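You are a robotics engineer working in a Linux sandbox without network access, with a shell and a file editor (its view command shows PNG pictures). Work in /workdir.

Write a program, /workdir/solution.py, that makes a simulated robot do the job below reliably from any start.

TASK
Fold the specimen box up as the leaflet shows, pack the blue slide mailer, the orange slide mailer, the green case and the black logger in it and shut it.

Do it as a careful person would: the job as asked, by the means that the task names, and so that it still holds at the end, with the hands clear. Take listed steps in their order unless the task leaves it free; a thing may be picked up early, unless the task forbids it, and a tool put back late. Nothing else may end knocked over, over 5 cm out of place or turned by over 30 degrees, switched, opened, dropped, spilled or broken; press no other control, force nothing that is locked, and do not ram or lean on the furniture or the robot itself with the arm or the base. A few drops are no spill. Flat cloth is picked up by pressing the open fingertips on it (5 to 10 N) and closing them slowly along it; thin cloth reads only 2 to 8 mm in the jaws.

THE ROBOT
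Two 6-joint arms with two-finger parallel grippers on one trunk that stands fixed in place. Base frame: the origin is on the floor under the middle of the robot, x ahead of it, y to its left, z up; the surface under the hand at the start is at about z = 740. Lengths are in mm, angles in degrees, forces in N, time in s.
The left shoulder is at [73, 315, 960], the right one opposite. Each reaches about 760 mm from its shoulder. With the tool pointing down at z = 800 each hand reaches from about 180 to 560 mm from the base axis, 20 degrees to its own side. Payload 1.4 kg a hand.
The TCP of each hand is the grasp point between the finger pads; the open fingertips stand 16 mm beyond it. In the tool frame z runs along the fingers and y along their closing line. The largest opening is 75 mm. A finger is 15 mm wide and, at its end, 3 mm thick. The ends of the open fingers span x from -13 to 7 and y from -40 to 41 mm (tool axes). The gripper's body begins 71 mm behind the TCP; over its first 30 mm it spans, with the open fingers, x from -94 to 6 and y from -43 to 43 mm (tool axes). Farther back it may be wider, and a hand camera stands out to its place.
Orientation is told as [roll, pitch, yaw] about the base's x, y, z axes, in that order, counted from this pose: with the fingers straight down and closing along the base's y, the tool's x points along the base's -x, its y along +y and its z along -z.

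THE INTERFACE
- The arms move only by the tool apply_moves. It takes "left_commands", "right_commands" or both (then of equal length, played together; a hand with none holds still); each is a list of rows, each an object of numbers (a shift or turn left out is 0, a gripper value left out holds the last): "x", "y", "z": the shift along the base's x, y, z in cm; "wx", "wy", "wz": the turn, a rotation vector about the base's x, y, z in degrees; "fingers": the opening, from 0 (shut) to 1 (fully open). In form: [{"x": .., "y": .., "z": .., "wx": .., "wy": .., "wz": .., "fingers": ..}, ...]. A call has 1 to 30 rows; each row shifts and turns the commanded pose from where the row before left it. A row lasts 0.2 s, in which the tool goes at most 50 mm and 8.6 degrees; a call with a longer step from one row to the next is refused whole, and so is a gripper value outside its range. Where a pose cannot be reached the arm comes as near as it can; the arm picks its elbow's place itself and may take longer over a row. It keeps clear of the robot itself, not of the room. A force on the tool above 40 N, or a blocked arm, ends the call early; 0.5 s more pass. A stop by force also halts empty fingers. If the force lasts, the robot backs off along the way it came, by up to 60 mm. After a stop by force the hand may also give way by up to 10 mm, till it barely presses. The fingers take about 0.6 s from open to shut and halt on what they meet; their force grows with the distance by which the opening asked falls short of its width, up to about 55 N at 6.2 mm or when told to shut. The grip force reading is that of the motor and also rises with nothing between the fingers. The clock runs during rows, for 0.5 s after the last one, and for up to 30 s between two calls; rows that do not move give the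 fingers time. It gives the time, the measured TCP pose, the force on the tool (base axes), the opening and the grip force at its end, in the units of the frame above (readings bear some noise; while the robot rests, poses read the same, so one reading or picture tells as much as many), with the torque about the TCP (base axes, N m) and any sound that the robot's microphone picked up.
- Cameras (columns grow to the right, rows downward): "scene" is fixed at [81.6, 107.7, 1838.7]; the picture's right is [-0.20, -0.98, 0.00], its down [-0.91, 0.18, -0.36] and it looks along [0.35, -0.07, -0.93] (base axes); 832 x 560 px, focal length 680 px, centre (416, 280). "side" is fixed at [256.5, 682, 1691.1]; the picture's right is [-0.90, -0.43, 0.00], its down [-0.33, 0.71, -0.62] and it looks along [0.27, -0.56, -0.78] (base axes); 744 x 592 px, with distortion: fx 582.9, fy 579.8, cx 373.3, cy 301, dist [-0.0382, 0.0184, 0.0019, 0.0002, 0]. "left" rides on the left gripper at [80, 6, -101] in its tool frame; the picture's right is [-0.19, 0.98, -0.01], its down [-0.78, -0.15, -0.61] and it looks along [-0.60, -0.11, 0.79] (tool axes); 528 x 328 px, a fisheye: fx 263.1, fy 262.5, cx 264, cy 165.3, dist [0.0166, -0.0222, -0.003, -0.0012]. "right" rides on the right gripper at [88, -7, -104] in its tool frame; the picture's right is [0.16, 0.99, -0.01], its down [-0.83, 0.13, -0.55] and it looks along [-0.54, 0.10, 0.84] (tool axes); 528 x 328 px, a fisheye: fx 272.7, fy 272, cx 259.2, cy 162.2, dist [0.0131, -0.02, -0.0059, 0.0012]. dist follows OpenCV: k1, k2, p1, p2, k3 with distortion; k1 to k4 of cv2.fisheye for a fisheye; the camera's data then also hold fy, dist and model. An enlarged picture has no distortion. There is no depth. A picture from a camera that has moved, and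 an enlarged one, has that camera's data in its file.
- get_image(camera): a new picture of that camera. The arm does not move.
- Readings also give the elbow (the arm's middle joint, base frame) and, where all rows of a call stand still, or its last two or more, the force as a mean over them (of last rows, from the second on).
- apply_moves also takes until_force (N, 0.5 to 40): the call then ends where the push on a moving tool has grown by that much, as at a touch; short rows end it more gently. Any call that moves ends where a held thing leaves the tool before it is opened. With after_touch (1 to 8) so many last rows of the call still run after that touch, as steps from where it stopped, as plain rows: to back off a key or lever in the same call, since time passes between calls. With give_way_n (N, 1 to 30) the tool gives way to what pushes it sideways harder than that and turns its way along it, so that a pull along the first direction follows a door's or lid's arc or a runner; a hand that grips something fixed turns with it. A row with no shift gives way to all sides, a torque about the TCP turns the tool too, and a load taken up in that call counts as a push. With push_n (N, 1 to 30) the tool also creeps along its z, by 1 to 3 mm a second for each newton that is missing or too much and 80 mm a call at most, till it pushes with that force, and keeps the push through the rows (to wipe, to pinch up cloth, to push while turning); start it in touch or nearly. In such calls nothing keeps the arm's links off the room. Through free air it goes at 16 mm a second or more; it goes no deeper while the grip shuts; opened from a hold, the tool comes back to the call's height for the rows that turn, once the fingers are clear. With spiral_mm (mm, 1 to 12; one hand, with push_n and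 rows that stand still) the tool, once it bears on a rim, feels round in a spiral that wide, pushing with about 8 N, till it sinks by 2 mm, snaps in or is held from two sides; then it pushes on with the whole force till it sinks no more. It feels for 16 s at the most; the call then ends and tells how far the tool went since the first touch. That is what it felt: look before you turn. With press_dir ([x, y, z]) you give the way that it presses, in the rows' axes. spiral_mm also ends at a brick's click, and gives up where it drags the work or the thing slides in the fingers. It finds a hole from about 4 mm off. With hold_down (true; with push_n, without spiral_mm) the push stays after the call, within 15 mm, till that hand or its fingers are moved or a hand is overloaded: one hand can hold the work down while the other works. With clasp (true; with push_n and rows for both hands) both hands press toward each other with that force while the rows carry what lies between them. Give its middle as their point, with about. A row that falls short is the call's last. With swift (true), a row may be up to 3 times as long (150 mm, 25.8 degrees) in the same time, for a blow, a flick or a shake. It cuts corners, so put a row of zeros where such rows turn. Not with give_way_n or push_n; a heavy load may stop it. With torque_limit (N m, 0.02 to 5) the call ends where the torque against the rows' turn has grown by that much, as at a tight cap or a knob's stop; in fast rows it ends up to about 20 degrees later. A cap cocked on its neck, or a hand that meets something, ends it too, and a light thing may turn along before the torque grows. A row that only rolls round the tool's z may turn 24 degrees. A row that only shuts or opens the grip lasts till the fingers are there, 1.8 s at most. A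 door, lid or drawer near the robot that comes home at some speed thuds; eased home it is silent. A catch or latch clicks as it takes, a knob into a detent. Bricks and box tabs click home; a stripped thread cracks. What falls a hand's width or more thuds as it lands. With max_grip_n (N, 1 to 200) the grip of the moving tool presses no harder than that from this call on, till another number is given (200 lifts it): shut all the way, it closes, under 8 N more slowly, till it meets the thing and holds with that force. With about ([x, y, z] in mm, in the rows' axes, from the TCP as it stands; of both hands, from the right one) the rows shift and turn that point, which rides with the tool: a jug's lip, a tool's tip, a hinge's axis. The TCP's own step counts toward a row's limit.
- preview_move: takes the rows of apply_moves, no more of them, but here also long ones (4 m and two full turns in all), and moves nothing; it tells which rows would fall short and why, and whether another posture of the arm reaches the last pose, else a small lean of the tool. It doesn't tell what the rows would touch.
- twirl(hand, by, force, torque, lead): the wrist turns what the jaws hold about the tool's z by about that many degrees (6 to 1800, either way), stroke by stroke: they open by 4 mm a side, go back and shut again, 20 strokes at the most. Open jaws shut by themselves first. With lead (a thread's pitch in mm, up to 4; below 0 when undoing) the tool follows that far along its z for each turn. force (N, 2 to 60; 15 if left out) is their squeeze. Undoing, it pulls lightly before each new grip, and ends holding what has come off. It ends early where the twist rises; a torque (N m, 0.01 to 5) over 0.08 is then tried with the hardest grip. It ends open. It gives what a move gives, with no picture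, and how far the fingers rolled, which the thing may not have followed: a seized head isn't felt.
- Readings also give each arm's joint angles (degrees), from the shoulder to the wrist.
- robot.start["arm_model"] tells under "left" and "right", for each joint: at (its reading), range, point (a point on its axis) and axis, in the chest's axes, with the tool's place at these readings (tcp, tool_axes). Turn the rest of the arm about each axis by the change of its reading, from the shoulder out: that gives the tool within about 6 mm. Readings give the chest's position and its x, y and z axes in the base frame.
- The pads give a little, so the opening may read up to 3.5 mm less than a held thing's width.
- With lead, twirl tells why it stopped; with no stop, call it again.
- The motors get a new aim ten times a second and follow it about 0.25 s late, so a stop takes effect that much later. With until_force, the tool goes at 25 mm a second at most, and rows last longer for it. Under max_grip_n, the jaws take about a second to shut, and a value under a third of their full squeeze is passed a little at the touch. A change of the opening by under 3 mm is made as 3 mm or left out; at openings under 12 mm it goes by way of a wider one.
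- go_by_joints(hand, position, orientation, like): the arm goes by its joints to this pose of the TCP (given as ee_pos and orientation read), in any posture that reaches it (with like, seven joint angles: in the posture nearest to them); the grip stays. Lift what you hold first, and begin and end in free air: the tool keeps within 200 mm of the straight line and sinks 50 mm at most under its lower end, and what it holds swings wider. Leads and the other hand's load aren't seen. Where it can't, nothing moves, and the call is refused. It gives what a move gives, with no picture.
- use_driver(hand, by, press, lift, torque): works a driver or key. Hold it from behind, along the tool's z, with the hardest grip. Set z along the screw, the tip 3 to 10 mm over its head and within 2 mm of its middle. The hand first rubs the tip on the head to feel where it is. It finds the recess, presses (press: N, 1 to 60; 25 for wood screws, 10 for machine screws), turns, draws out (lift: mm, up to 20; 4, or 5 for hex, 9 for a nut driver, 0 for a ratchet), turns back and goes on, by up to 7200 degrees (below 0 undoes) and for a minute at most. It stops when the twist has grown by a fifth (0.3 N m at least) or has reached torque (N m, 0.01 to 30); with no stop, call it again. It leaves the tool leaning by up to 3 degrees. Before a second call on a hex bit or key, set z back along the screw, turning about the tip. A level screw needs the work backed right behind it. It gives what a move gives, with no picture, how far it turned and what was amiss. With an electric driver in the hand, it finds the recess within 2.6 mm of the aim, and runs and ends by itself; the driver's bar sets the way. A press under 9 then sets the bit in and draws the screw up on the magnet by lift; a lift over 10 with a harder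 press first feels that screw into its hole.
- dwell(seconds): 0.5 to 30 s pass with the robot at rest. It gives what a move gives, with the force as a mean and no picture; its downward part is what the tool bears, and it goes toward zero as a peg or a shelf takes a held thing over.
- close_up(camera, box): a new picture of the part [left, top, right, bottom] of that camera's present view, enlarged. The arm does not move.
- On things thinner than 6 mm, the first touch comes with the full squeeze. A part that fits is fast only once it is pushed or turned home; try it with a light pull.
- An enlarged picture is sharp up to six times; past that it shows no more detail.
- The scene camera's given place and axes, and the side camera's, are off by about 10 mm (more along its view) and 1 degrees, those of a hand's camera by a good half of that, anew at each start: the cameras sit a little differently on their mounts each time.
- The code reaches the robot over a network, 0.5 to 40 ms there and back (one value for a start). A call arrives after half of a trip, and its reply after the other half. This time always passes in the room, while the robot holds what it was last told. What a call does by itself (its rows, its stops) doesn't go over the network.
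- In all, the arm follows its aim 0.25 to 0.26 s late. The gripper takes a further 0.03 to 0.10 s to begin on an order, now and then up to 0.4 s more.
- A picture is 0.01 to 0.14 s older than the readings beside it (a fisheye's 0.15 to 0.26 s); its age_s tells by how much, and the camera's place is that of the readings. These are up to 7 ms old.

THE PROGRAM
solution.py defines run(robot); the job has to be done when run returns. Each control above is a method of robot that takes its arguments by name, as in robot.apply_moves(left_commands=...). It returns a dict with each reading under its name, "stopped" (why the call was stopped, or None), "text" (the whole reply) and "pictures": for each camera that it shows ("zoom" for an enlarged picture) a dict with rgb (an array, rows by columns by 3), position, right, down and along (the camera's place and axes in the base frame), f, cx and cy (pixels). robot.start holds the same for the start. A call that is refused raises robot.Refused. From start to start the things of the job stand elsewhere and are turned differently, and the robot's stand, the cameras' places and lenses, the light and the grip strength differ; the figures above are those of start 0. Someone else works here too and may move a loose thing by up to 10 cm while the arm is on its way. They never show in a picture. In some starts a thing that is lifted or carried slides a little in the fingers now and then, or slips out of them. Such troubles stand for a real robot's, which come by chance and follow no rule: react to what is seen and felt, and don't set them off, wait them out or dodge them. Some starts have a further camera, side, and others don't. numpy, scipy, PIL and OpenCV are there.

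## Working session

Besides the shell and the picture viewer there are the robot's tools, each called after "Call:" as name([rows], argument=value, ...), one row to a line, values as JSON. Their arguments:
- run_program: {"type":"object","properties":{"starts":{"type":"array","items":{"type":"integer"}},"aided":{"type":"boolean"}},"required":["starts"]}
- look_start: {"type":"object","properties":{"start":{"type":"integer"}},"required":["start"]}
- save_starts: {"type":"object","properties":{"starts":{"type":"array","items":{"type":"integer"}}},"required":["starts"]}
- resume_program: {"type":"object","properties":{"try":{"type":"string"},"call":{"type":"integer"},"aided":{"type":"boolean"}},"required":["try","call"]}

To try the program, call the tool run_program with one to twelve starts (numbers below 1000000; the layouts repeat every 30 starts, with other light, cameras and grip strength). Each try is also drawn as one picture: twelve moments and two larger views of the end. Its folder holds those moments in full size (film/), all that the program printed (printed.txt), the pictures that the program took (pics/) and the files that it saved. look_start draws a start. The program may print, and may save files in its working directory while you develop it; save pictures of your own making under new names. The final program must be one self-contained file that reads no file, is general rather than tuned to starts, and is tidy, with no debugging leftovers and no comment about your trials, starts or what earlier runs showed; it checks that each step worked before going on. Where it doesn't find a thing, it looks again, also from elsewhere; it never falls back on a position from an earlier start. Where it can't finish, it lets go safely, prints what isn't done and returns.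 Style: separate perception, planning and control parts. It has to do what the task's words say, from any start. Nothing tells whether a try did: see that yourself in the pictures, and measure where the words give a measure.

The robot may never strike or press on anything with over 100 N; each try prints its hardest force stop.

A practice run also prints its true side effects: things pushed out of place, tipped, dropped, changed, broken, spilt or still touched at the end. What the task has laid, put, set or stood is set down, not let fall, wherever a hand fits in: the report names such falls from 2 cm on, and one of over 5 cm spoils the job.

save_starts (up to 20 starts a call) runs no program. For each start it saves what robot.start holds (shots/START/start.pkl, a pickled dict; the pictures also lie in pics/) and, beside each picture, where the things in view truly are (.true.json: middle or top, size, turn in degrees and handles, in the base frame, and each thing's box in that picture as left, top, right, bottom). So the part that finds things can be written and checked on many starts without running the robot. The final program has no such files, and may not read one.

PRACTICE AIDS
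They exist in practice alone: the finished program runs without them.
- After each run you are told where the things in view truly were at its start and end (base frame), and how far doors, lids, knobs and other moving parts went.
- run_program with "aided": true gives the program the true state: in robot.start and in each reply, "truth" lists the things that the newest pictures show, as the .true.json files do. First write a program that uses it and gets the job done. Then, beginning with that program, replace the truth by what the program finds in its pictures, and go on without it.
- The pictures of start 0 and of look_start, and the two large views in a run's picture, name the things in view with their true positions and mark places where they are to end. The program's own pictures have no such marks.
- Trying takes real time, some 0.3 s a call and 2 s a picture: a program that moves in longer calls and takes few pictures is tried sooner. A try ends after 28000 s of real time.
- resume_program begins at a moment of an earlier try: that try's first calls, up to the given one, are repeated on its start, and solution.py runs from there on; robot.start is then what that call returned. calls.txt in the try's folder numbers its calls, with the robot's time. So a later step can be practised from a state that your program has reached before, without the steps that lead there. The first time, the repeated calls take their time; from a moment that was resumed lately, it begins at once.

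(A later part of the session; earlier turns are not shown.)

Call:
run_program(starts=[975,976,977,979,980,982,983,984], aided=false)

```text
start 975: the program ran to its end; ended at 958 s after 470 calls; force stops 0; side effects: none; picture: runs/057_start975/film.png
truly, at the start (base frame, mm): specimen box middle [526.0, 132.0, 745.0], turned 150.0 degrees; blue slide mailer middle [642.0, 377.0, 752.0], turned 156.0 degrees; specimen box inside top [525.0, 131.0, 746.0], turned 150.0 degrees; orange slide mailer middle [480.0, 414.0, 752.0], turned 92.0 degrees; green case middle [639.0, -274.0, 752.0], turned 55.0 degrees; black logger middle [349.0, 258.0, 752.0], turned 149.0 degrees; specimen box right lid wing middle [328.0, 1.0, 745.0], turned to 0.0 degrees (shut 90.0, open 0.0); specimen box lid flap middle [374.0, -134.0, 745.0], turned to 0.0 degrees (shut 90.0, open 0.0); specimen box lid middle [422.0, -49.0, 745.0], turned to 0.0 degrees (shut 90.0, open 0.0); specimen box right back ear middle [371.0, 98.0, 745.0], turned to 0.0 degrees (shut 90.0, open 0.0); specimen box back wall middle [472.0, 39.0, 745.0], turned to -0.0 degrees (shut 90.0, open 0.0); specimen box right side middle [424.0, 191.0, 745.0], turned to 0.0 degrees (shut 90.0, open 0.0); specimen box right front ear middle [477.0, 284.0, 745.0], turned to -0.0 degrees (shut 90.0, open 0.0); specimen box left lid wing middle [513.0, -105.0, 745.0], turned to 0.0 degrees (shut 90.0, open 0.0); specimen box left back ear middle [574.0, -18.0, 745.0], turned to 0.0 degrees (shut 90.0, open 0.0); specimen box front wall middle [579.0, 226.0, 745.0], turned to -0.0 degrees (shut 90.0, open 0.0)
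truly, at the end (base frame, mm): specimen box middle [393.0, 3.0, 745.0], turned 179.0 degrees; blue slide mailer middle [642.0, 377.0, 752.0], turned 156.0 degrees; specimen box inside top [393.0, 2.0, 746.0], turned 179.0 degrees; orange slide mailer middle [480.0, 414.0, 752.0], turned 92.0 degrees; green case middle [639.0, -274.0, 752.0], turned 55.0 degrees; black logger middle [381.0, 364.0, 752.0], turned -169.0 degrees; specimen box lid flap middle [387.0, -303.0, 745.0], turned to 0.4 degrees (shut 90.0, open 0.0); specimen box right lid wing middle [282.0, -207.0, 745.0], turned to 0.1 degrees (shut 90.0, open 0.0); specimen box lid middle [389.0, -206.0, 745.0], turned to -0.5 degrees (shut 90.0, open 0.0); specimen box left lid wing middle [495.0, -211.0, 745.0], turned to 1.2 degrees (shut 90.0, open 0.0); specimen box right front ear middle [332.0, 83.0, 771.0], turned to 89.6 degrees (shut 90.0, open 0.0); specimen box wall top middle [395.0, 82.0, 797.0], turned to 77.7 degrees (shut 90.0, open 0.0); specimen box right back ear middle [328.0, -74.0, 771.0], turned to 90.1 degrees (shut 90.0, open 0.0); specimen box back wall middle [391.0, -104.0, 745.0], turned to 0.3 degrees (shut 90.0, open 0.0); specimen box front wall middle [395.0, 85.0, 771.0], turned to 89.6 degrees (shut 90.0, open 0.0); specimen box inner wall middle [395.0, 78.0, 772.0], turned to 101.3 degrees (shut 90.0, open 0.0)
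truly, parts that move: specimen box right lid wing turns from 90 (shut) to 0 (open) degrees: 0 at the start, 0 to 0.1 on the way, 0.1 at the end; specimen box lid flap turns from 90 (shut) to 0 (open) degrees: 0 at the start, 0 to 0.4 on the way, 0.4 at the end; specimen box lid turns from 90 (shut) to 0 (open) degrees: 0 at the start, -1.9 to 10.8 on the way, -0.5 at the end; specimen box right back ear turns from 90 (shut) to 0 (open) degrees: 0 at the start, -27.8 to 158 on the way, 90.1 at the end; specimen box back wall turns from 90 (shut) to 0 (open) degrees: -0 at the start, -14.4 to 22.8 on the way, 0.3 at the end; specimen box right side turns from 90 (shut) to 0 (open) degrees: 0 at the start, -1.1 to 147.6 on the way, 89.6 at the end; specimen box right front ear turns from 90 (shut) to 0 (open) degrees: -0 at the start, -27.8 to 156.7 on the way, 89.6 at the end; specimen box left lid wing turns from 90 (shut) to 0 (open) degrees: 0 at the start, 0 to 1.4 on the way, 1.2 at the end
Trying to roll and lock the front wall: a move ended early: out of reach.
Trying to roll and lock the front wall: a move ended early: out of reach.
Trying to roll and lock the front wall: a move ended early: out of reach.
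Trying to roll and lock the front wall: a move ended early: out of reach.
Stopped: several tries did not work. Not done: roll and lock the front wall; raise the back wall and the lid; fold in the near wing; fold in the far wing; set the tray ready for packing; pack the green case; pack the black logger; pack the blue slide mailer; pack the orange slide mailer; fold in the flap; shut the lid.

start 976: the program ran to its end; ended at 1148 s after 592 calls; force stops 1, the hardest at 45 N; side effects: none; picture: runs/057_start976/film.png
truly, at the start (base frame, mm): specimen box middle [420.0, -116.0, 738.0], turned -6.0 degrees; blue slide mailer middle [582.0, 286.0, 746.0], turned 177.0 degrees; specimen box inside top [420.0, -114.0, 739.0], turned -6.0 degrees; orange slide mailer middle [389.0, 246.0, 746.0], turned -158.0 degrees; green case middle [454.0, 337.0, 746.0], turned -62.0 degrees; black logger middle [389.0, -370.0, 745.0], turned 65.0 degrees; specimen box left side middle [303.0, -103.0, 738.0], turned to 0.0 degrees (shut 90.0, open 0.0); specimen box left front ear middle [292.0, -210.0, 738.0], turned to -0.0 degrees (shut 90.0, open 0.0); specimen box left back ear middle [315.0, 3.0, 738.0], turned to 0.0 degrees (shut 90.0, open 0.0); specimen box front wall middle [408.0, -223.0, 738.0], turned to -0.0 degrees (shut 90.0, open 0.0); specimen box back wall middle [431.0, -9.0, 738.0], turned to -0.0 degrees (shut 90.0, open 0.0); specimen box wall top middle [405.0, -251.0, 738.0], turned to -0.0 degrees (shut 90.0, open 0.0); specimen box inner wall middle [402.0, -280.0, 738.0], turned to -0.0 degrees (shut 90.0, open 0.0); specimen box left lid wing middle [337.0, 107.0, 738.0], turned to 0.0 degrees (shut 90.0, open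 0.0); specimen box right side middle [536.0, -129.0, 738.0], turned to 0.0 degrees (shut 90.0, open 0.0); specimen box lid middle [442.0, 92.0, 738.0], turned to 0.0 degrees (shut 90.0, open 0.0)
truly, at the end (base frame, mm): specimen box middle [412.0, -8.0, 738.0], turned 4.0 degrees; blue slide mailer middle [465.0, 504.0, 746.0], turned -152.0 degrees; specimen box inside top [411.0, -6.0, 739.0], turned 4.0 degrees; orange slide mailer middle [388.0, 428.0, 746.0], turned -158.0 degrees; green case middle [498.0, 409.0, 746.0], turned 14.0 degrees; black logger middle [389.0, -370.0, 745.0], turned 65.0 degrees; specimen box lid flap middle [390.0, 298.0, 738.0], turned to 0.3 degrees (shut 90.0, open 0.0); specimen box left lid wing middle [290.0, 196.0, 738.0], turned to 0.9 degrees (shut 90.0, open 0.0); specimen box lid middle [397.0, 201.0, 738.0], turned to -0.4 degrees (shut 90.0, open 0.0); specimen box right lid wing middle [503.0, 211.0, 738.0], turned to 1.1 degrees (shut 90.0, open 0.0); specimen box left front ear middle [355.0, -91.0, 764.0], turned to 89.6 degrees (shut 90.0, open 0.0); specimen box wall top middle [417.0, -86.0, 789.0], turned to 92.0 degrees (shut 90.0, open 0.0); specimen box left back ear middle [343.0, 66.0, 764.0], turned to 89.5 degrees (shut 90.0, open 0.0); specimen box back wall middle [404.0, 99.0, 738.0], turned to 0.3 degrees (shut 90.0, open 0.0); specimen box front wall middle [417.0, -90.0, 764.0], turned to 89.5 degrees (shut 90.0, open 0.0); specimen box inner wall middle [417.0, -83.0, 764.0], turned to 87.1 degrees (shut 90.0, open 0.0)
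truly, parts that move: specimen box left side turns from 90 (shut) to 0 (open) degrees: 0 at the start, 0 to 145.9 on the way, 89.7 at the end; specimen box left front ear turns from 90 (shut) to 0 (open) degrees: -0 at the start, -22.7 to 157 on the way, 89.6 at the end; specimen box left back ear turns from 90 (shut) to 0 (open) degrees: 0 at the start, -23 to 157.9 on the way, 89.5 at the end; specimen box front wall turns from 90 (shut) to 0 (open) degrees: -0 at the start, -0.5 to 90.5 on the way, 89.5 at the end; specimen box back wall turns from 90 (shut) to 0 (open) degrees: -0 at the start, -12.4 to 22.5 on the way, 0.3 at the end; specimen box wall top turns from 90 (shut) to 0 (open) degrees: -0 at the start, -0.1 to 98.2 on the way, 92 at the end; specimen box inner wall turns from 90 (shut) to 0 (open) degrees: -0 at the start, -0 to 108.9 on the way, 87.1 at the end; specimen box left lid wing turns from 90 (shut) to 0 (open) degrees: 0 at the start, 0 to 1 on the way, 0.9 at the end
Trying to roll and lock the front wall: a move ended early: stopped in row 1 (right hand): the force on the tool passed its limit at 45 N (the readings are from after the stop); the commanded pose is now the measured one.
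Stopped: several tries did not work. Not done: roll and lock the front wall; raise the back wall and the lid; fold in the near wing; fold in the far wing; set the tray ready for packing; pack the green case; pack the black logger; pack the blue slide mailer; pack the orange slide mailer; fold in the flap; shut the lid.

start 977: the program ran to its end; ended at 912 s after 439 calls; force stops 0; side effects: none; picture: runs/057_start977/film.png
truly, at the start (base frame, mm): specimen box middle [499.0, 29.0, 750.0], turned 174.0 degrees; blue slide mailer middle [402.0, 417.0, 759.0], turned 6.0 degrees; specimen box inside top [499.0, 27.0, 752.0], turned 174.0 degrees; orange slide mailer middle [455.0, -357.0, 759.0], turned 95.0 degrees; green case middle [535.0, 298.0, 758.0], turned 42.0 degrees; black logger middle [315.0, 311.0, 758.0], turned 48.0 degrees; specimen box right front ear middle [393.0, 147.0, 750.0], turned to -0.0 degrees (shut 90.0, open 0.0); specimen box right back ear middle [373.0, -66.0, 750.0], turned to 0.0 degrees (shut 90.0, open 0.0); specimen box right side middle [383.0, 40.0, 750.0], turned to 0.0 degrees (shut 90.0, open 0.0); specimen box right lid wing middle [373.0, -173.0, 750.0], turned to 0.0 degrees (shut 90.0, open 0.0); specimen box inner wall middle [515.0, 192.0, 750.0], turned to -0.0 degrees (shut 90.0, open 0.0); specimen box wall top middle [512.0, 164.0, 750.0], turned to -0.0 degrees (shut 90.0, open 0.0); specimen box front wall middle [510.0, 135.0, 750.0], turned to -0.0 degrees (shut 90.0, open 0.0); specimen box back wall middle [489.0, -78.0, 750.0], turned to -0.0 degrees (shut 90.0, open 0.0); specimen box lid middle [479.0, -180.0, 750.0], turned to 0.0 degrees (shut 90.0, open 0.0); specimen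 box lid flap middle [470.0, -277.0, 750.0], turned to 0.0 degrees (shut 90.0, open 0.0)
truly, at the end (base frame, mm): specimen box middle [398.0, -1.0, 750.0], turned 179.0 degrees; blue slide mailer middle [402.0, 417.0, 759.0], turned 6.0 degrees; specimen box inside top [398.0, -3.0, 752.0], turned 179.0 degrees; orange slide mailer middle [393.0, -421.0, 759.0], turned 161.0 degrees; green case middle [535.0, 298.0, 758.0], turned 42.0 degrees; black logger middle [315.0, 311.0, 758.0], turned 48.0 degrees; specimen box lid flap middle [392.0, -308.0, 752.0], turned to 0.4 degrees (shut 90.0, open 0.0); specimen box right lid wing middle [287.0, -211.0, 752.0], turned to 1.3 degrees (shut 90.0, open 0.0); specimen box lid middle [394.0, -210.0, 752.0], turned to -1.0 degrees (shut 90.0, open 0.0); specimen box left lid wing middle [501.0, -215.0, 752.0], turned to 1.2 degrees (shut 90.0, open 0.0); specimen box right front ear middle [337.0, 79.0, 776.0], turned to 89.6 degrees (shut 90.0, open 0.0); specimen box right back ear middle [333.0, -78.0, 776.0], turned to 90.5 degrees (shut 90.0, open 0.0); specimen box wall top middle [399.0, 78.0, 802.0], turned to 79.1 degrees (shut 90.0, open 0.0); specimen box back wall middle [396.0, -108.0, 751.0], turned to 1.1 degrees (shut 90.0, open 0.0); specimen box front wall middle [399.0, 81.0, 776.0], turned to 89.6 degrees (shut 90.0, open 0.0); specimen box inner wall middle [399.0, 74.0, 778.0], turned to 100.0 degrees (shut 90.0, open 0.0)
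truly, parts that move: specimen box right front ear turns from 90 (shut) to 0 (open) degrees: -0 at the start, -27.4 to 156.6 on the way, 89.6 at the end; specimen box right back ear turns from 90 (shut) to 0 (open) degrees: 0 at the start, -27.8 to 158.6 on the way, 90.5 at the end; specimen box right side turns from 90 (shut) to 0 (open) degrees: 0 at the start, -0.1 to 147.5 on the way, 89.6 at the end; specimen box right lid wing turns from 90 (shut) to 0 (open) degrees: 0 at the start, 0 to 1.4 on the way, 1.3 at the end; specimen box inner wall turns from 90 (shut) to 0 (open) degrees: -0 at the start, -0 to 111 on the way, 100 at the end; specimen box wall top turns from 90 (shut) to 0 (open) degrees: -0 at the start, -0.1 to 98.1 on the way, 79.1 at the end; specimen box front wall turns from 90 (shut) to 0 (open) degrees: -0 at the start, -2.4 to 90.6 on the way, 89.6 at the end; specimen box back wall turns from 90 (shut) to 0 (open) degrees: -0 at the start, -10.2 to 21.9 on the way, 1.1 at the end
Trying to roll and lock the front wall: a move ended early: out of reach.
Trying to roll and lock the front wall: a move ended early: out of reach.
Trying to roll and lock the front wall: a move ended early: out of reach.
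Trying to roll and lock the front wall: a move ended early: out of reach.
Stopped: several tries did not work. Not done: roll and lock the front wall; raise the back wall and the lid; fold in the near wing; fold in the far wing; set the tray ready for packing; pack the green case; pack the black logger; pack the blue slide mailer; pack the orange slide mailer; fold in the flap; shut the lid.

start 979: the program ran to its end; ended at 905 s after 446 calls; force stops 0; side effects: none; picture: runs/057_start979/film.png
truly, at the start (base frame, mm): specimen box middle [402.0, 151.0, 747.0], turned 172.0 degrees; blue slide mailer middle [488.0, 401.0, 754.0], turned -125.0 degrees; specimen box inside top [401.0, 149.0, 748.0], turned 172.0 degrees; orange slide mailer middle [397.0, 505.0, 754.0], turned -68.0 degrees; green case middle [627.0, 414.0, 754.0], turned -157.0 degrees; black logger middle [580.0, -157.0, 753.0], turned 89.0 degrees; specimen box right back ear middle [272.0, 60.0, 747.0], turned to 0.0 degrees (shut 90.0, open 0.0); specimen box right lid wing middle [268.0, -46.0, 747.0], turned to 0.0 degrees (shut 90.0, open 0.0); specimen box back wall middle [387.0, 44.0, 747.0], turned to -0.0 degrees (shut 90.0, open 0.0); specimen box lid middle [374.0, -57.0, 747.0], turned to -0.0 degrees (shut 90.0, open 0.0); specimen box right front ear middle [300.0, 273.0, 747.0], turned to -0.0 degrees (shut 90.0, open 0.0); specimen box inner wall middle [423.0, 314.0, 747.0], turned to -0.0 degrees (shut 90.0, open 0.0); specimen box right side middle [286.0, 166.0, 747.0], turned to -0.0 degrees (shut 90.0, open 0.0); specimen box wall top middle [420.0, 286.0, 747.0], turned to -0.0 degrees (shut 90.0, open 0.0); specimen box lid flap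 middle [361.0, -153.0, 747.0], turned to 0.0 degrees (shut 90.0, open 0.0); specimen box front wall middle [416.0, 257.0, 747.0], turned to -0.0 degrees (shut 90.0, open 0.0)
truly, at the end (base frame, mm): specimen box middle [403.0, -2.0, 747.0], turned 180.0 degrees; blue slide mailer middle [488.0, 401.0, 754.0], turned -125.0 degrees; specimen box inside top [403.0, -4.0, 748.0], turned 180.0 degrees; orange slide mailer middle [397.0, 505.0, 754.0], turned -68.0 degrees; green case middle [627.0, 414.0, 754.0], turned -157.0 degrees; black logger middle [500.0, -420.0, 753.0], turned -16.0 degrees; specimen box lid flap middle [400.0, -309.0, 747.0], turned to 0.3 degrees (shut 90.0, open 0.0); specimen box right lid wing middle [294.0, -214.0, 747.0], turned to 1.1 degrees (shut 90.0, open 0.0); specimen box lid middle [401.0, -212.0, 747.0], turned to -0.4 degrees (shut 90.0, open 0.0); specimen box left lid wing middle [508.0, -216.0, 747.0], turned to 1.2 degrees (shut 90.0, open 0.0); specimen box right back ear middle [339.0, -80.0, 772.0], turned to 90.4 degrees (shut 90.0, open 0.0); specimen box right front ear middle [341.0, 76.0, 772.0], turned to 89.6 degrees (shut 90.0, open 0.0); specimen box back wall middle [402.0, -110.0, 747.0], turned to 0.3 degrees (shut 90.0, open 0.0); specimen box wall top middle [403.0, 76.0, 798.0], turned to 83.7 degrees (shut 90.0, open 0.0); specimen box front wall middle [403.0, 79.0, 772.0], turned to 89.5 degrees (shut 90.0, open 0.0); specimen box inner wall middle [403.0, 72.0, 773.0], turned to 95.5 degrees (shut 90.0, open 0.0)
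truly, parts that move: specimen box right back ear turns from 90 (shut) to 0 (open) degrees: 0 at the start, -20.8 to 157.8 on the way, 90.4 at the end; specimen box right lid wing turns from 90 (shut) to 0 (open) degrees: 0 at the start, 0 to 1.2 on the way, 1.1 at the end; specimen box back wall turns from 90 (shut) to 0 (open) degrees: -0 at the start, -7.3 to 22.2 on the way, 0.3 at the end; specimen box lid turns from 90 (shut) to 0 (open) degrees: -0 at the start, -1.6 to 5.9 on the way, -0.4 at the end; specimen box right front ear turns from 90 (shut) to 0 (open) degrees: -0 at the start, -20.4 to 156.5 on the way, 89.6 at the end; specimen box inner wall turns from 90 (shut) to 0 (open) degrees: -0 at the start, -0 to 102.6 on the way, 95.5 at the end; specimen box right side turns from 90 (shut) to 0 (open) degrees: -0 at the start, -0.1 to 145 on the way, 89.6 at the end; specimen box wall top turns from 90 (shut) to 0 (open) degrees: -0 at the start, -0.1 to 98.2 on the way, 83.7 at the end
Trying to roll and lock the front wall: a move ended early: out of reach.
Trying to roll and lock the front wall: a move ended early: out of reach.
Trying to roll and lock the front wall: a move ended early: out of reach.
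Trying to roll and lock the front wall: a move ended early: out of reach.
Stopped: several tries did not work. Not done: roll and lock the front wall; raise the back wall and the lid; fold in the near wing; fold in the far wing; set the tray ready for packing; pack the green case; pack the black logger; pack the blue slide mailer; pack the orange slide mailer; fold in the flap; shut the lid.

start 980: the program ran to its end; ended at 1179 s after 541 calls; force stops 0; side effects: none; picture: runs/057_start980/film.png
truly, at the start (base frame, mm): specimen box middle [418.0, 150.0, 738.0], turned 161.0 degrees; blue slide mailer middle [459.0, -247.0, 747.0], turned -116.0 degrees; specimen box inside top [417.0, 149.0, 740.0], turned 161.0 degrees; orange slide mailer middle [646.0, 371.0, 747.0], turned 28.0 degrees; green case middle [318.0, 368.0, 746.0], turned 150.0 degrees; black logger middle [504.0, 410.0, 746.0], turned 154.0 degrees; specimen box right lid wing middle [249.0, -17.0, 738.0], turned to 0.0 degrees (shut 90.0, open 0.0); specimen box right front ear middle [341.0, 289.0, 738.0], turned to -0.0 degrees (shut 90.0, open 0.0); specimen box lid middle [351.0, -48.0, 738.0], turned to -0.0 degrees (shut 90.0, open 0.0); specimen box inner wall middle [470.0, 306.0, 738.0], turned to -0.0 degrees (shut 90.0, open 0.0); specimen box wall top middle [461.0, 279.0, 738.0], turned to -0.0 degrees (shut 90.0, open 0.0); specimen box right back ear middle [273.0, 86.0, 738.0], turned to 0.0 degrees (shut 90.0, open 0.0); specimen box front wall middle [452.0, 252.0, 738.0], turned to -0.0 degrees (shut 90.0, open 0.0); specimen box lid flap middle [320.0, -140.0, 738.0], turned to 0.0 degrees (shut 90.0, open 0.0); specimen box back wall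 middle [384.0, 49.0, 738.0], turned to -0.0 degrees (shut 90.0, open 0.0); specimen box right side middle [307.0, 188.0, 738.0], turned to 0.0 degrees (shut 90.0, open 0.0)
truly, at the end (base frame, mm): specimen box middle [409.0, -1.0, 738.0], turned 180.0 degrees; blue slide mailer middle [432.0, -33.0, 750.0], turned 179.0 degrees; specimen box inside top [409.0, -3.0, 740.0], turned 180.0 degrees; orange slide mailer middle [421.0, 25.0, 750.0], turned 0.0 degrees; green case middle [355.0, -33.0, 749.0], turned 179.0 degrees; black logger middle [358.0, 24.0, 749.0], turned 89.0 degrees; specimen box right back ear middle [345.0, -79.0, 764.0], turned to 89.5 degrees (shut 90.0, open 0.0); specimen box right front ear middle [347.0, 78.0, 764.0], turned to 89.6 degrees (shut 90.0, open 0.0); specimen box wall top middle [409.0, 77.0, 789.0], turned to 90.4 degrees (shut 90.0, open 0.0); specimen box back wall middle [408.0, -84.0, 764.0], turned to 87.6 degrees (shut 90.0, open 0.0); specimen box front wall middle [409.0, 81.0, 764.0], turned to 89.5 degrees (shut 90.0, open 0.0); specimen box inner wall middle [409.0, 74.0, 764.0], turned to 90.1 degrees (shut 90.0, open 0.0); specimen box lid flap middle [409.0, 70.0, 762.0], turned to 83.5 degrees (shut 90.0, open 0.0); specimen box left back ear middle [471.0, -80.0, 764.0], turned to 89.5 degrees (shut 90.0, open 0.0); specimen box left front ear middle [472.0, 77.0, 764.0], turned to 89.6 degrees (shut 90.0, open 0.0)
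truly, parts that move: specimen box right lid wing turns from 90 (shut) to 0 (open) degrees: 0 at the start, 0 to 150.2 on the way, 89.1 at the end; specimen box right front ear turns from 90 (shut) to 0 (open) degrees: -0 at the start, -21.4 to 157.1 on the way, 89.6 at the end; specimen box lid turns from 90 (shut) to 0 (open) degrees: -0 at the start, -2.1 to 94.7 on the way, 94.7 at the end; specimen box inner wall turns from 90 (shut) to 0 (open) degrees: -0 at the start, -0 to 99.3 on the way, 90.1 at the end; specimen box wall top turns from 90 (shut) to 0 (open) degrees: -0 at the start, -0.1 to 98.2 on the way, 90.4 at the end; specimen box right back ear turns from 90 (shut) to 0 (open) degrees: 0 at the start, -21.8 to 158.2 on the way, 89.5 at the end; specimen box front wall turns from 90 (shut) to 0 (open) degrees: -0 at the start, -0.5 to 90.5 on the way, 89.5 at the end; specimen box lid flap turns from 90 (shut) to 0 (open) degrees: 0 at the start, -13.8 to 102.1 on the way, 83.5 at the end
The box is folded, packed and shut.

start 982: the program ran to its end; ended at 1202 s after 553 calls; force stops 0; side effects: none; picture: runs/057_start982/film.png
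truly, at the start (base frame, mm): specimen box middle [375.0, 224.0, 745.0], turned 172.0 degrees; blue slide mailer middle [370.0, 566.0, 753.0], turned 7.0 degrees; specimen box inside top [374.0, 223.0, 747.0], turned 172.0 degrees; orange slide mailer middle [421.0, 469.0, 753.0], turned 81.0 degrees; green case middle [490.0, 550.0, 753.0], turned -49.0 degrees; black logger middle [464.0, -250.0, 752.0], turned 179.0 degrees; specimen box right lid wing middle [240.0, 28.0, 745.0], turned to 0.0 degrees (shut 90.0, open 0.0); specimen box lid middle [346.0, 17.0, 745.0], turned to 0.0 degrees (shut 90.0, open 0.0); specimen box right back ear middle [244.0, 134.0, 745.0], turned to 0.0 degrees (shut 90.0, open 0.0); specimen box back wall middle [360.0, 118.0, 745.0], turned to -0.0 degrees (shut 90.0, open 0.0); specimen box lid flap middle [333.0, -80.0, 745.0], turned to 0.0 degrees (shut 90.0, open 0.0); specimen box left lid wing middle [451.0, -1.0, 745.0], turned to 0.0 degrees (shut 90.0, open 0.0); specimen box right side middle [259.0, 240.0, 745.0], turned to 0.0 degrees (shut 90.0, open 0.0); specimen box left back ear middle [476.0, 103.0, 745.0], turned to 0.0 degrees (shut 90.0, open 0.0); specimen box left side middle [491.0, 208.0, 745.0], turned to 0.0 degrees (shut 90.0, open 0.0); specimen box right front ear middle [273.0, 347.0, 745.0], turned to -0.0 degrees (shut 90.0, open 0.0)
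truly, at the end (base frame, mm): specimen box middle [410.0, 8.0, 745.0], turned 180.0 degrees; blue slide mailer middle [434.0, -20.0, 756.0], turned 0.0 degrees; specimen box inside top [410.0, 6.0, 747.0], turned 180.0 degrees; orange slide mailer middle [431.0, 32.0, 756.0], turned 0.0 degrees; green case middle [362.0, -24.0, 756.0], turned 0.0 degrees; black logger middle [358.0, 32.0, 755.0], turned -90.0 degrees; specimen box right front ear middle [347.0, 86.0, 771.0], turned to 89.6 degrees (shut 90.0, open 0.0); specimen box wall top middle [410.0, 87.0, 797.0], turned to 86.1 degrees (shut 90.0, open 0.0); specimen box right back ear middle [347.0, -70.0, 771.0], turned to 89.5 degrees (shut 90.0, open 0.0); specimen box front wall middle [410.0, 90.0, 771.0], turned to 89.5 degrees (shut 90.0, open 0.0); specimen box inner wall middle [410.0, 83.0, 772.0], turned to 93.2 degrees (shut 90.0, open 0.0); specimen box back wall middle [410.0, -75.0, 771.0], turned to 87.7 degrees (shut 90.0, open 0.0); specimen box lid flap middle [410.0, 78.0, 769.0], turned to 84.9 degrees (shut 90.0, open 0.0); specimen box left front ear middle [472.0, 86.0, 771.0], turned to 89.6 degrees (shut 90.0, open 0.0); specimen box left back ear middle [473.0, -71.0, 771.0], turned to 89.5 degrees (shut 90.0, open 0.0)
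truly, parts that move: specimen box right lid wing turns from 90 (shut) to 0 (open) degrees: 0 at the start, 0 to 152.7 on the way, 90.3 at the end; specimen box lid turns from 90 (shut) to 0 (open) degrees: 0 at the start, -1.6 to 94.8 on the way, 94.8 at the end; specimen box right back ear turns from 90 (shut) to 0 (open) degrees: 0 at the start, -27.8 to 157.7 on the way, 89.5 at the end; specimen box back wall turns from 90 (shut) to 0 (open) degrees: -0 at the start, -9.9 to 89.3 on the way, 87.7 at the end; specimen box lid flap turns from 90 (shut) to 0 (open) degrees: 0 at the start, -16.3 to 106.1 on the way, 84.9 at the end; specimen box left lid wing turns from 90 (shut) to 0 (open) degrees: 0 at the start, 0 to 150.5 on the way, 89 at the end; specimen box right side turns from 90 (shut) to 0 (open) degrees: 0 at the start, 0 to 147.5 on the way, 89.7 at the end; specimen box left back ear turns from 90 (shut) to 0 (open) degrees: 0 at the start, -24.1 to 158.4 on the way, 89.5 at the end
The box is folded, packed and shut.

start 983: the program ran to its end; ended at 638 s after 369 calls; force stops 0; side effects: none; picture: runs/057_start983/film.png
truly, at the start (base frame, mm): specimen box middle [347.0, 115.0, 732.0], turned 169.0 degrees; blue slide mailer middle [294.0, 415.0, 740.0], turned 139.0 degrees; specimen box inside top [347.0, 113.0, 733.0], turned 169.0 degrees; orange slide mailer middle [438.0, 344.0, 740.0], turned 154.0 degrees; green case middle [248.0, 326.0, 739.0], turned -121.0 degrees; black logger middle [484.0, -155.0, 739.0], turned 81.0 degrees; specimen box back wall middle [327.0, 10.0, 732.0], turned to -0.0 degrees (shut 90.0, open 0.0); specimen box right back ear middle [212.0, 33.0, 732.0], turned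 to 0.0 degrees (shut 90.0, open 0.0); specimen box lid middle [307.0, -90.0, 732.0], turned to -0.0 degrees (shut 90.0, open 0.0); specimen box right lid wing middle [202.0, -73.0, 732.0], turned to 0.0 degrees (shut 90.0, open 0.0); specimen box inner wall middle [379.0, 276.0, 732.0], turned to -0.0 degrees (shut 90.0, open 0.0); specimen box wall top middle [374.0, 248.0, 732.0], turned to -0.0 degrees (shut 90.0, open 0.0); specimen box right side middle [233.0, 138.0, 732.0], turned to -0.0 degrees (shut 90.0, open 0.0); specimen box right front ear middle [253.0, 243.0, 732.0], turned to -0.0 degrees (shut 90.0, open 0.0); specimen box left back ear middle [442.0, -12.0, 732.0], turned to 0.0 degrees (shut 90.0, open 0.0); specimen box front wall middle [368.0, 220.0, 732.0], turned to -0.0 degrees (shut 90.0, open 0.0)
truly, at the end (base frame, mm): specimen box middle [347.0, 115.0, 732.0], turned 169.0 degrees; blue slide mailer middle [294.0, 415.0, 740.0], turned 139.0 degrees; specimen box inside top [347.0, 113.0, 733.0], turned 169.0 degrees; orange slide mailer middle [438.0, 344.0, 740.0], turned 154.0 degrees; green case middle [248.0, 326.0, 739.0], turned -121.0 degrees; black logger middle [519.0, -225.0, 739.0], turned 10.0 degrees; specimen box right front ear middle [253.0, 243.0, 732.0], turned to -0.0 degrees (shut 90.0, open 0.0); specimen box inner wall middle [379.0, 276.0, 732.0], turned to -0.0 degrees (shut 90.0, open 0.0); specimen box wall top middle [374.0, 248.0, 732.0], turned to -0.0 degrees (shut 90.0, open 0.0); specimen box front wall middle [368.0, 220.0, 732.0], turned to -0.0 degrees (shut 90.0, open 0.0); specimen box lid flap middle [288.0, -186.0, 732.0], turned to 0.0 degrees (shut 90.0, open 0.0); specimen box right side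 middle [233.0, 138.0, 732.0], turned to -0.0 degrees (shut 90.0, open 0.0); specimen box left front ear middle [483.0, 198.0, 732.0], turned to -0.0 degrees (shut 90.0, open 0.0); specimen box lid middle [307.0, -90.0, 732.0], turned to -0.0 degrees (shut 90.0, open 0.0); specimen box left lid wing middle [411.0, -114.0, 732.0], turned to 0.0 degrees (shut 90.0, open 0.0); specimen box right lid wing middle [202.0, -73.0, 732.0], turned to 0.0 degrees (shut 90.0, open 0.0)
truly, parts that move: specimen box back wall turns from 90 (shut) to 0 (open) degrees: -0 at the start, -0 to -0 on the way, -0 at the end; specimen box right back ear turns from 90 (shut) to 0 (open) degrees: 0 at the start, 0 to 0 on the way, 0 at the end; specimen box lid turns from 90 (shut) to 0 (open) degrees: -0 at the start, -0 to -0 on the way, -0 at the end; specimen box right lid wing turns from 90 (shut) to 0 (open) degrees: 0 at the start, 0 to 0 on the way, 0 at the end; specimen box inner wall turns from 90 (shut) to 0 (open) degrees: -0 at the start, -0 to -0 on the way, -0 at the end; specimen box wall top turns from 90 (shut) to 0 (open) degrees: -0 at the start, -0 to -0 on the way, -0 at the end; specimen box right side turns from 90 (shut) to 0 (open) degrees: -0 at the start, -0 to -0 on the way, -0 at the end; specimen box right front ear turns from 90 (shut) to 0 (open) degrees: -0 at the start, -0 to -0 on the way, -0 at the end
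Trying to bring the blank into reach: a move ended early: stopped in row 4 (right hand): the held thing left the tool; the commanded pose is now the measured one.
Trying to bring the blank into reach: the right hand missed the black logger.
Trying to bring the blank into reach: a move ended early: stopped in row 4 (right hand): the held thing left the tool; the commanded pose is now the measured one.
Stopped: several tries did not work. Not done: bring the blank into reach; fold up the side walls; fold in the front ears; fold in the back ears; roll and lock the front wall; raise the back wall and the lid; fold in the near wing; fold in the far wing; set the tray ready for packing; pack the green case; pack the black logger; pack the blue slide mailer; pack the orange slide mailer; fold in the flap; shut the lid.

start 984: the program ran to its end; ended at 1338 s after 605 calls; force stops 0; side effects: none; picture: runs/057_start984/film.png
truly, at the start (base frame, mm): specimen box middle [451.0, 157.0, 744.0], turned 176.0 degrees; blue slide mailer middle [662.0, 308.0, 751.0], turned 91.0 degrees; specimen box inside top [451.0, 155.0, 746.0], turned 176.0 degrees; orange slide mailer middle [453.0, 486.0, 751.0], turned -33.0 degrees; green case middle [306.0, -284.0, 751.0], turned -111.0 degrees; black logger middle [536.0, 380.0, 752.0], turned -7.0 degrees; specimen box right back ear middle [327.0, 59.0, 744.0], turned to 0.0 degrees (shut 90.0, open 0.0); specimen box right lid wing middle [330.0, -48.0, 744.0], turned to 0.0 degrees (shut 90.0, open 0.0); specimen box right side middle [334.0, 165.0, 744.0], turned to 0.0 degrees (shut 90.0, open 0.0); specimen box back wall middle [444.0, 50.0, 744.0], turned to -0.0 degrees (shut 90.0,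 open 0.0); specimen box lid middle [436.0, -52.0, 744.0], turned to 0.0 degrees (shut 90.0, open 0.0); specimen box lid flap middle [430.0, -149.0, 744.0], turned to 0.0 degrees (shut 90.0, open 0.0); specimen box right front ear middle [342.0, 272.0, 744.0], turned to -0.0 degrees (shut 90.0, open 0.0); specimen box left lid wing middle [543.0, -63.0, 744.0], turned to 0.0 degrees (shut 90.0, open 0.0); specimen box left back ear middle [560.0, 42.0, 744.0], turned to 0.0 degrees (shut 90.0, open 0.0); specimen box front wall middle [459.0, 264.0, 744.0], turned to -0.0 degrees (shut 90.0, open 0.0)
truly, at the end (base frame, mm): specimen box middle [402.0, 5.0, 744.0], turned -179.0 degrees; blue slide mailer middle [424.0, -27.0, 754.0], turned -179.0 degrees; specimen box inside top [402.0, 3.0, 746.0], turned -179.0 degrees; orange slide mailer middle [426.0, 28.0, 754.0], turned 2.0 degrees; green case middle [348.0, -31.0, 754.0], turned -179.0 degrees; black logger middle [350.0, 32.0, 755.0], turned -89.0 degrees; specimen box right front ear middle [338.0, 82.0, 770.0], turned to 89.6 degrees (shut 90.0, open 0.0); specimen box wall top middle [401.0, 83.0, 795.0], turned to 90.1 degrees (shut 90.0, open 0.0); specimen box front wall middle [401.0, 87.0, 770.0], turned to 89.5 degrees (shut 90.0, open 0.0); specimen box right back ear middle [340.0, -75.0, 770.0], turned to 89.5 degrees (shut 90.0, open 0.0); specimen box inner wall middle [401.0, 80.0, 770.0], turned to 90.4 degrees (shut 90.0, open 0.0); specimen box lid flap middle [401.0, 76.0, 768.0], turned to 83.5 degrees (shut 90.0, open 0.0); specimen box back wall middle [404.0, -78.0, 770.0], turned to 87.7 degrees (shut 90.0, open 0.0); specimen box left front ear middle [463.0, 84.0, 770.0],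 turned to 89.6 degrees (shut 90.0, open 0.0); specimen box left back ear middle [467.0, -72.0, 770.0], turned to 89.5 degrees (shut 90.0, open 0.0)
truly, parts that move: specimen box right back ear turns from 90 (shut) to 0 (open) degrees: 0 at the start, -27.8 to 158.1 on the way, 89.5 at the end; specimen box right lid wing turns from 90 (shut) to 0 (open) degrees: 0 at the start, 0 to 157 on the way, 93.1 at the end; specimen box right side turns from 90 (shut) to 0 (open) degrees: 0 at the start, 0 to 147.5 on the way, 89.7 at the end; specimen box back wall turns from 90 (shut) to 0 (open) degrees: -0 at the start, -9.7 to 88.9 on the way, 87.7 at the end; specimen box lid turns from 90 (shut) to 0 (open) degrees: 0 at the start, -2 to 94.7 on the way, 94.7 at the end; specimen box lid flap turns from 90 (shut) to 0 (open) degrees: 0 at the start, -22.5 to 106.9 on the way, 83.5 at the end; specimen box right front ear turns from 90 (shut) to 0 (open) degrees: -0 at the start, -27.6 to 156.8 on the way, 89.6 at the end; specimen box left lid wing turns from 90 (shut) to 0 (open) degrees: 0 at the start, 0 to 152.6 on the way, 90.6 at the end
The box is folded, packed and shut.
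```

```bash
cd /workdir; ls runs | tail -12; for s in 975 976 977 979 983; do echo "--- $s"; cat runs/057_start$s/printed.txt | cut -c1-200 | head -40; done
```

```text
053_start951
054_start934
055_start934
056_start934
057_start975
057_start976
057_start977
057_start979
057_start980
057_start982
057_start983
057_start984
--- 975
Trying to roll and lock the front wall: a move ended early: out of reach.
Trying to roll and lock the front wall: a move ended early: out of reach.
Trying to roll and lock the front wall: a move ended early: out of reach.
Trying to roll and lock the front wall: a move ended early: out of reach.
Stopped: several tries did not work. Not done: roll and lock the front wall; raise the back wall and the lid; fold in the near wing; fold in the far wing; set the tray ready for packing; pack the gree
--- 976
Trying to roll and lock the front wall: a move ended early: stopped in row 1 (right hand): the force on the tool passed its limit at 45 N (the readings are from after the stop); the commanded pose is 
Stopped: several tries did not work. Not done: roll and lock the front wall; raise the back wall and the lid; fold in the near wing; fold in the far wing; set the tray ready for packing; pack the gree
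--- 977
Trying to roll and lock the front wall: a move ended early: out of reach.
Trying to roll and lock the front wall: a move ended early: out of reach.
Trying to roll and lock the front wall: a move ended early: out of reach.
Trying to roll and lock the front wall: a move ended early: out of reach.
Stopped: several tries did not work. Not done: roll and lock the front wall; raise the back wall and the lid; fold in the near wing; fold in the far wing; set the tray ready for packing; pack the gree
--- 979
Trying to roll and lock the front wall: a move ended early: out of reach.
Trying to roll and lock the front wall: a move ended early: out of reach.
Trying to roll and lock the front wall: a move ended early: out of reach.
Trying to roll and lock the front wall: a move ended early: out of reach.
Stopped: several tries did not work. Not done: roll and lock the front wall; raise the back wall and the lid; fold in the near wing; fold in the far wing; set the tray ready for packing; pack the gree
--- 983
Trying to bring the blank into reach: a move ended early: stopped in row 4 (right hand): the held thing left the tool; the commanded pose is now the measured one.
Trying to bring the blank into reach: the right hand missed the black logger.
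Trying to bring the blank into reach: a move ended early: stopped in row 4 (right hand): the held thing left the tool; the commanded pose is now the measured one.
Stopped: several tries did not work. Not done: bring the blank into reach; fold up the side walls; fold in the front ears; fold in the back ears; roll and lock the front wall; raise the back wall and 
```

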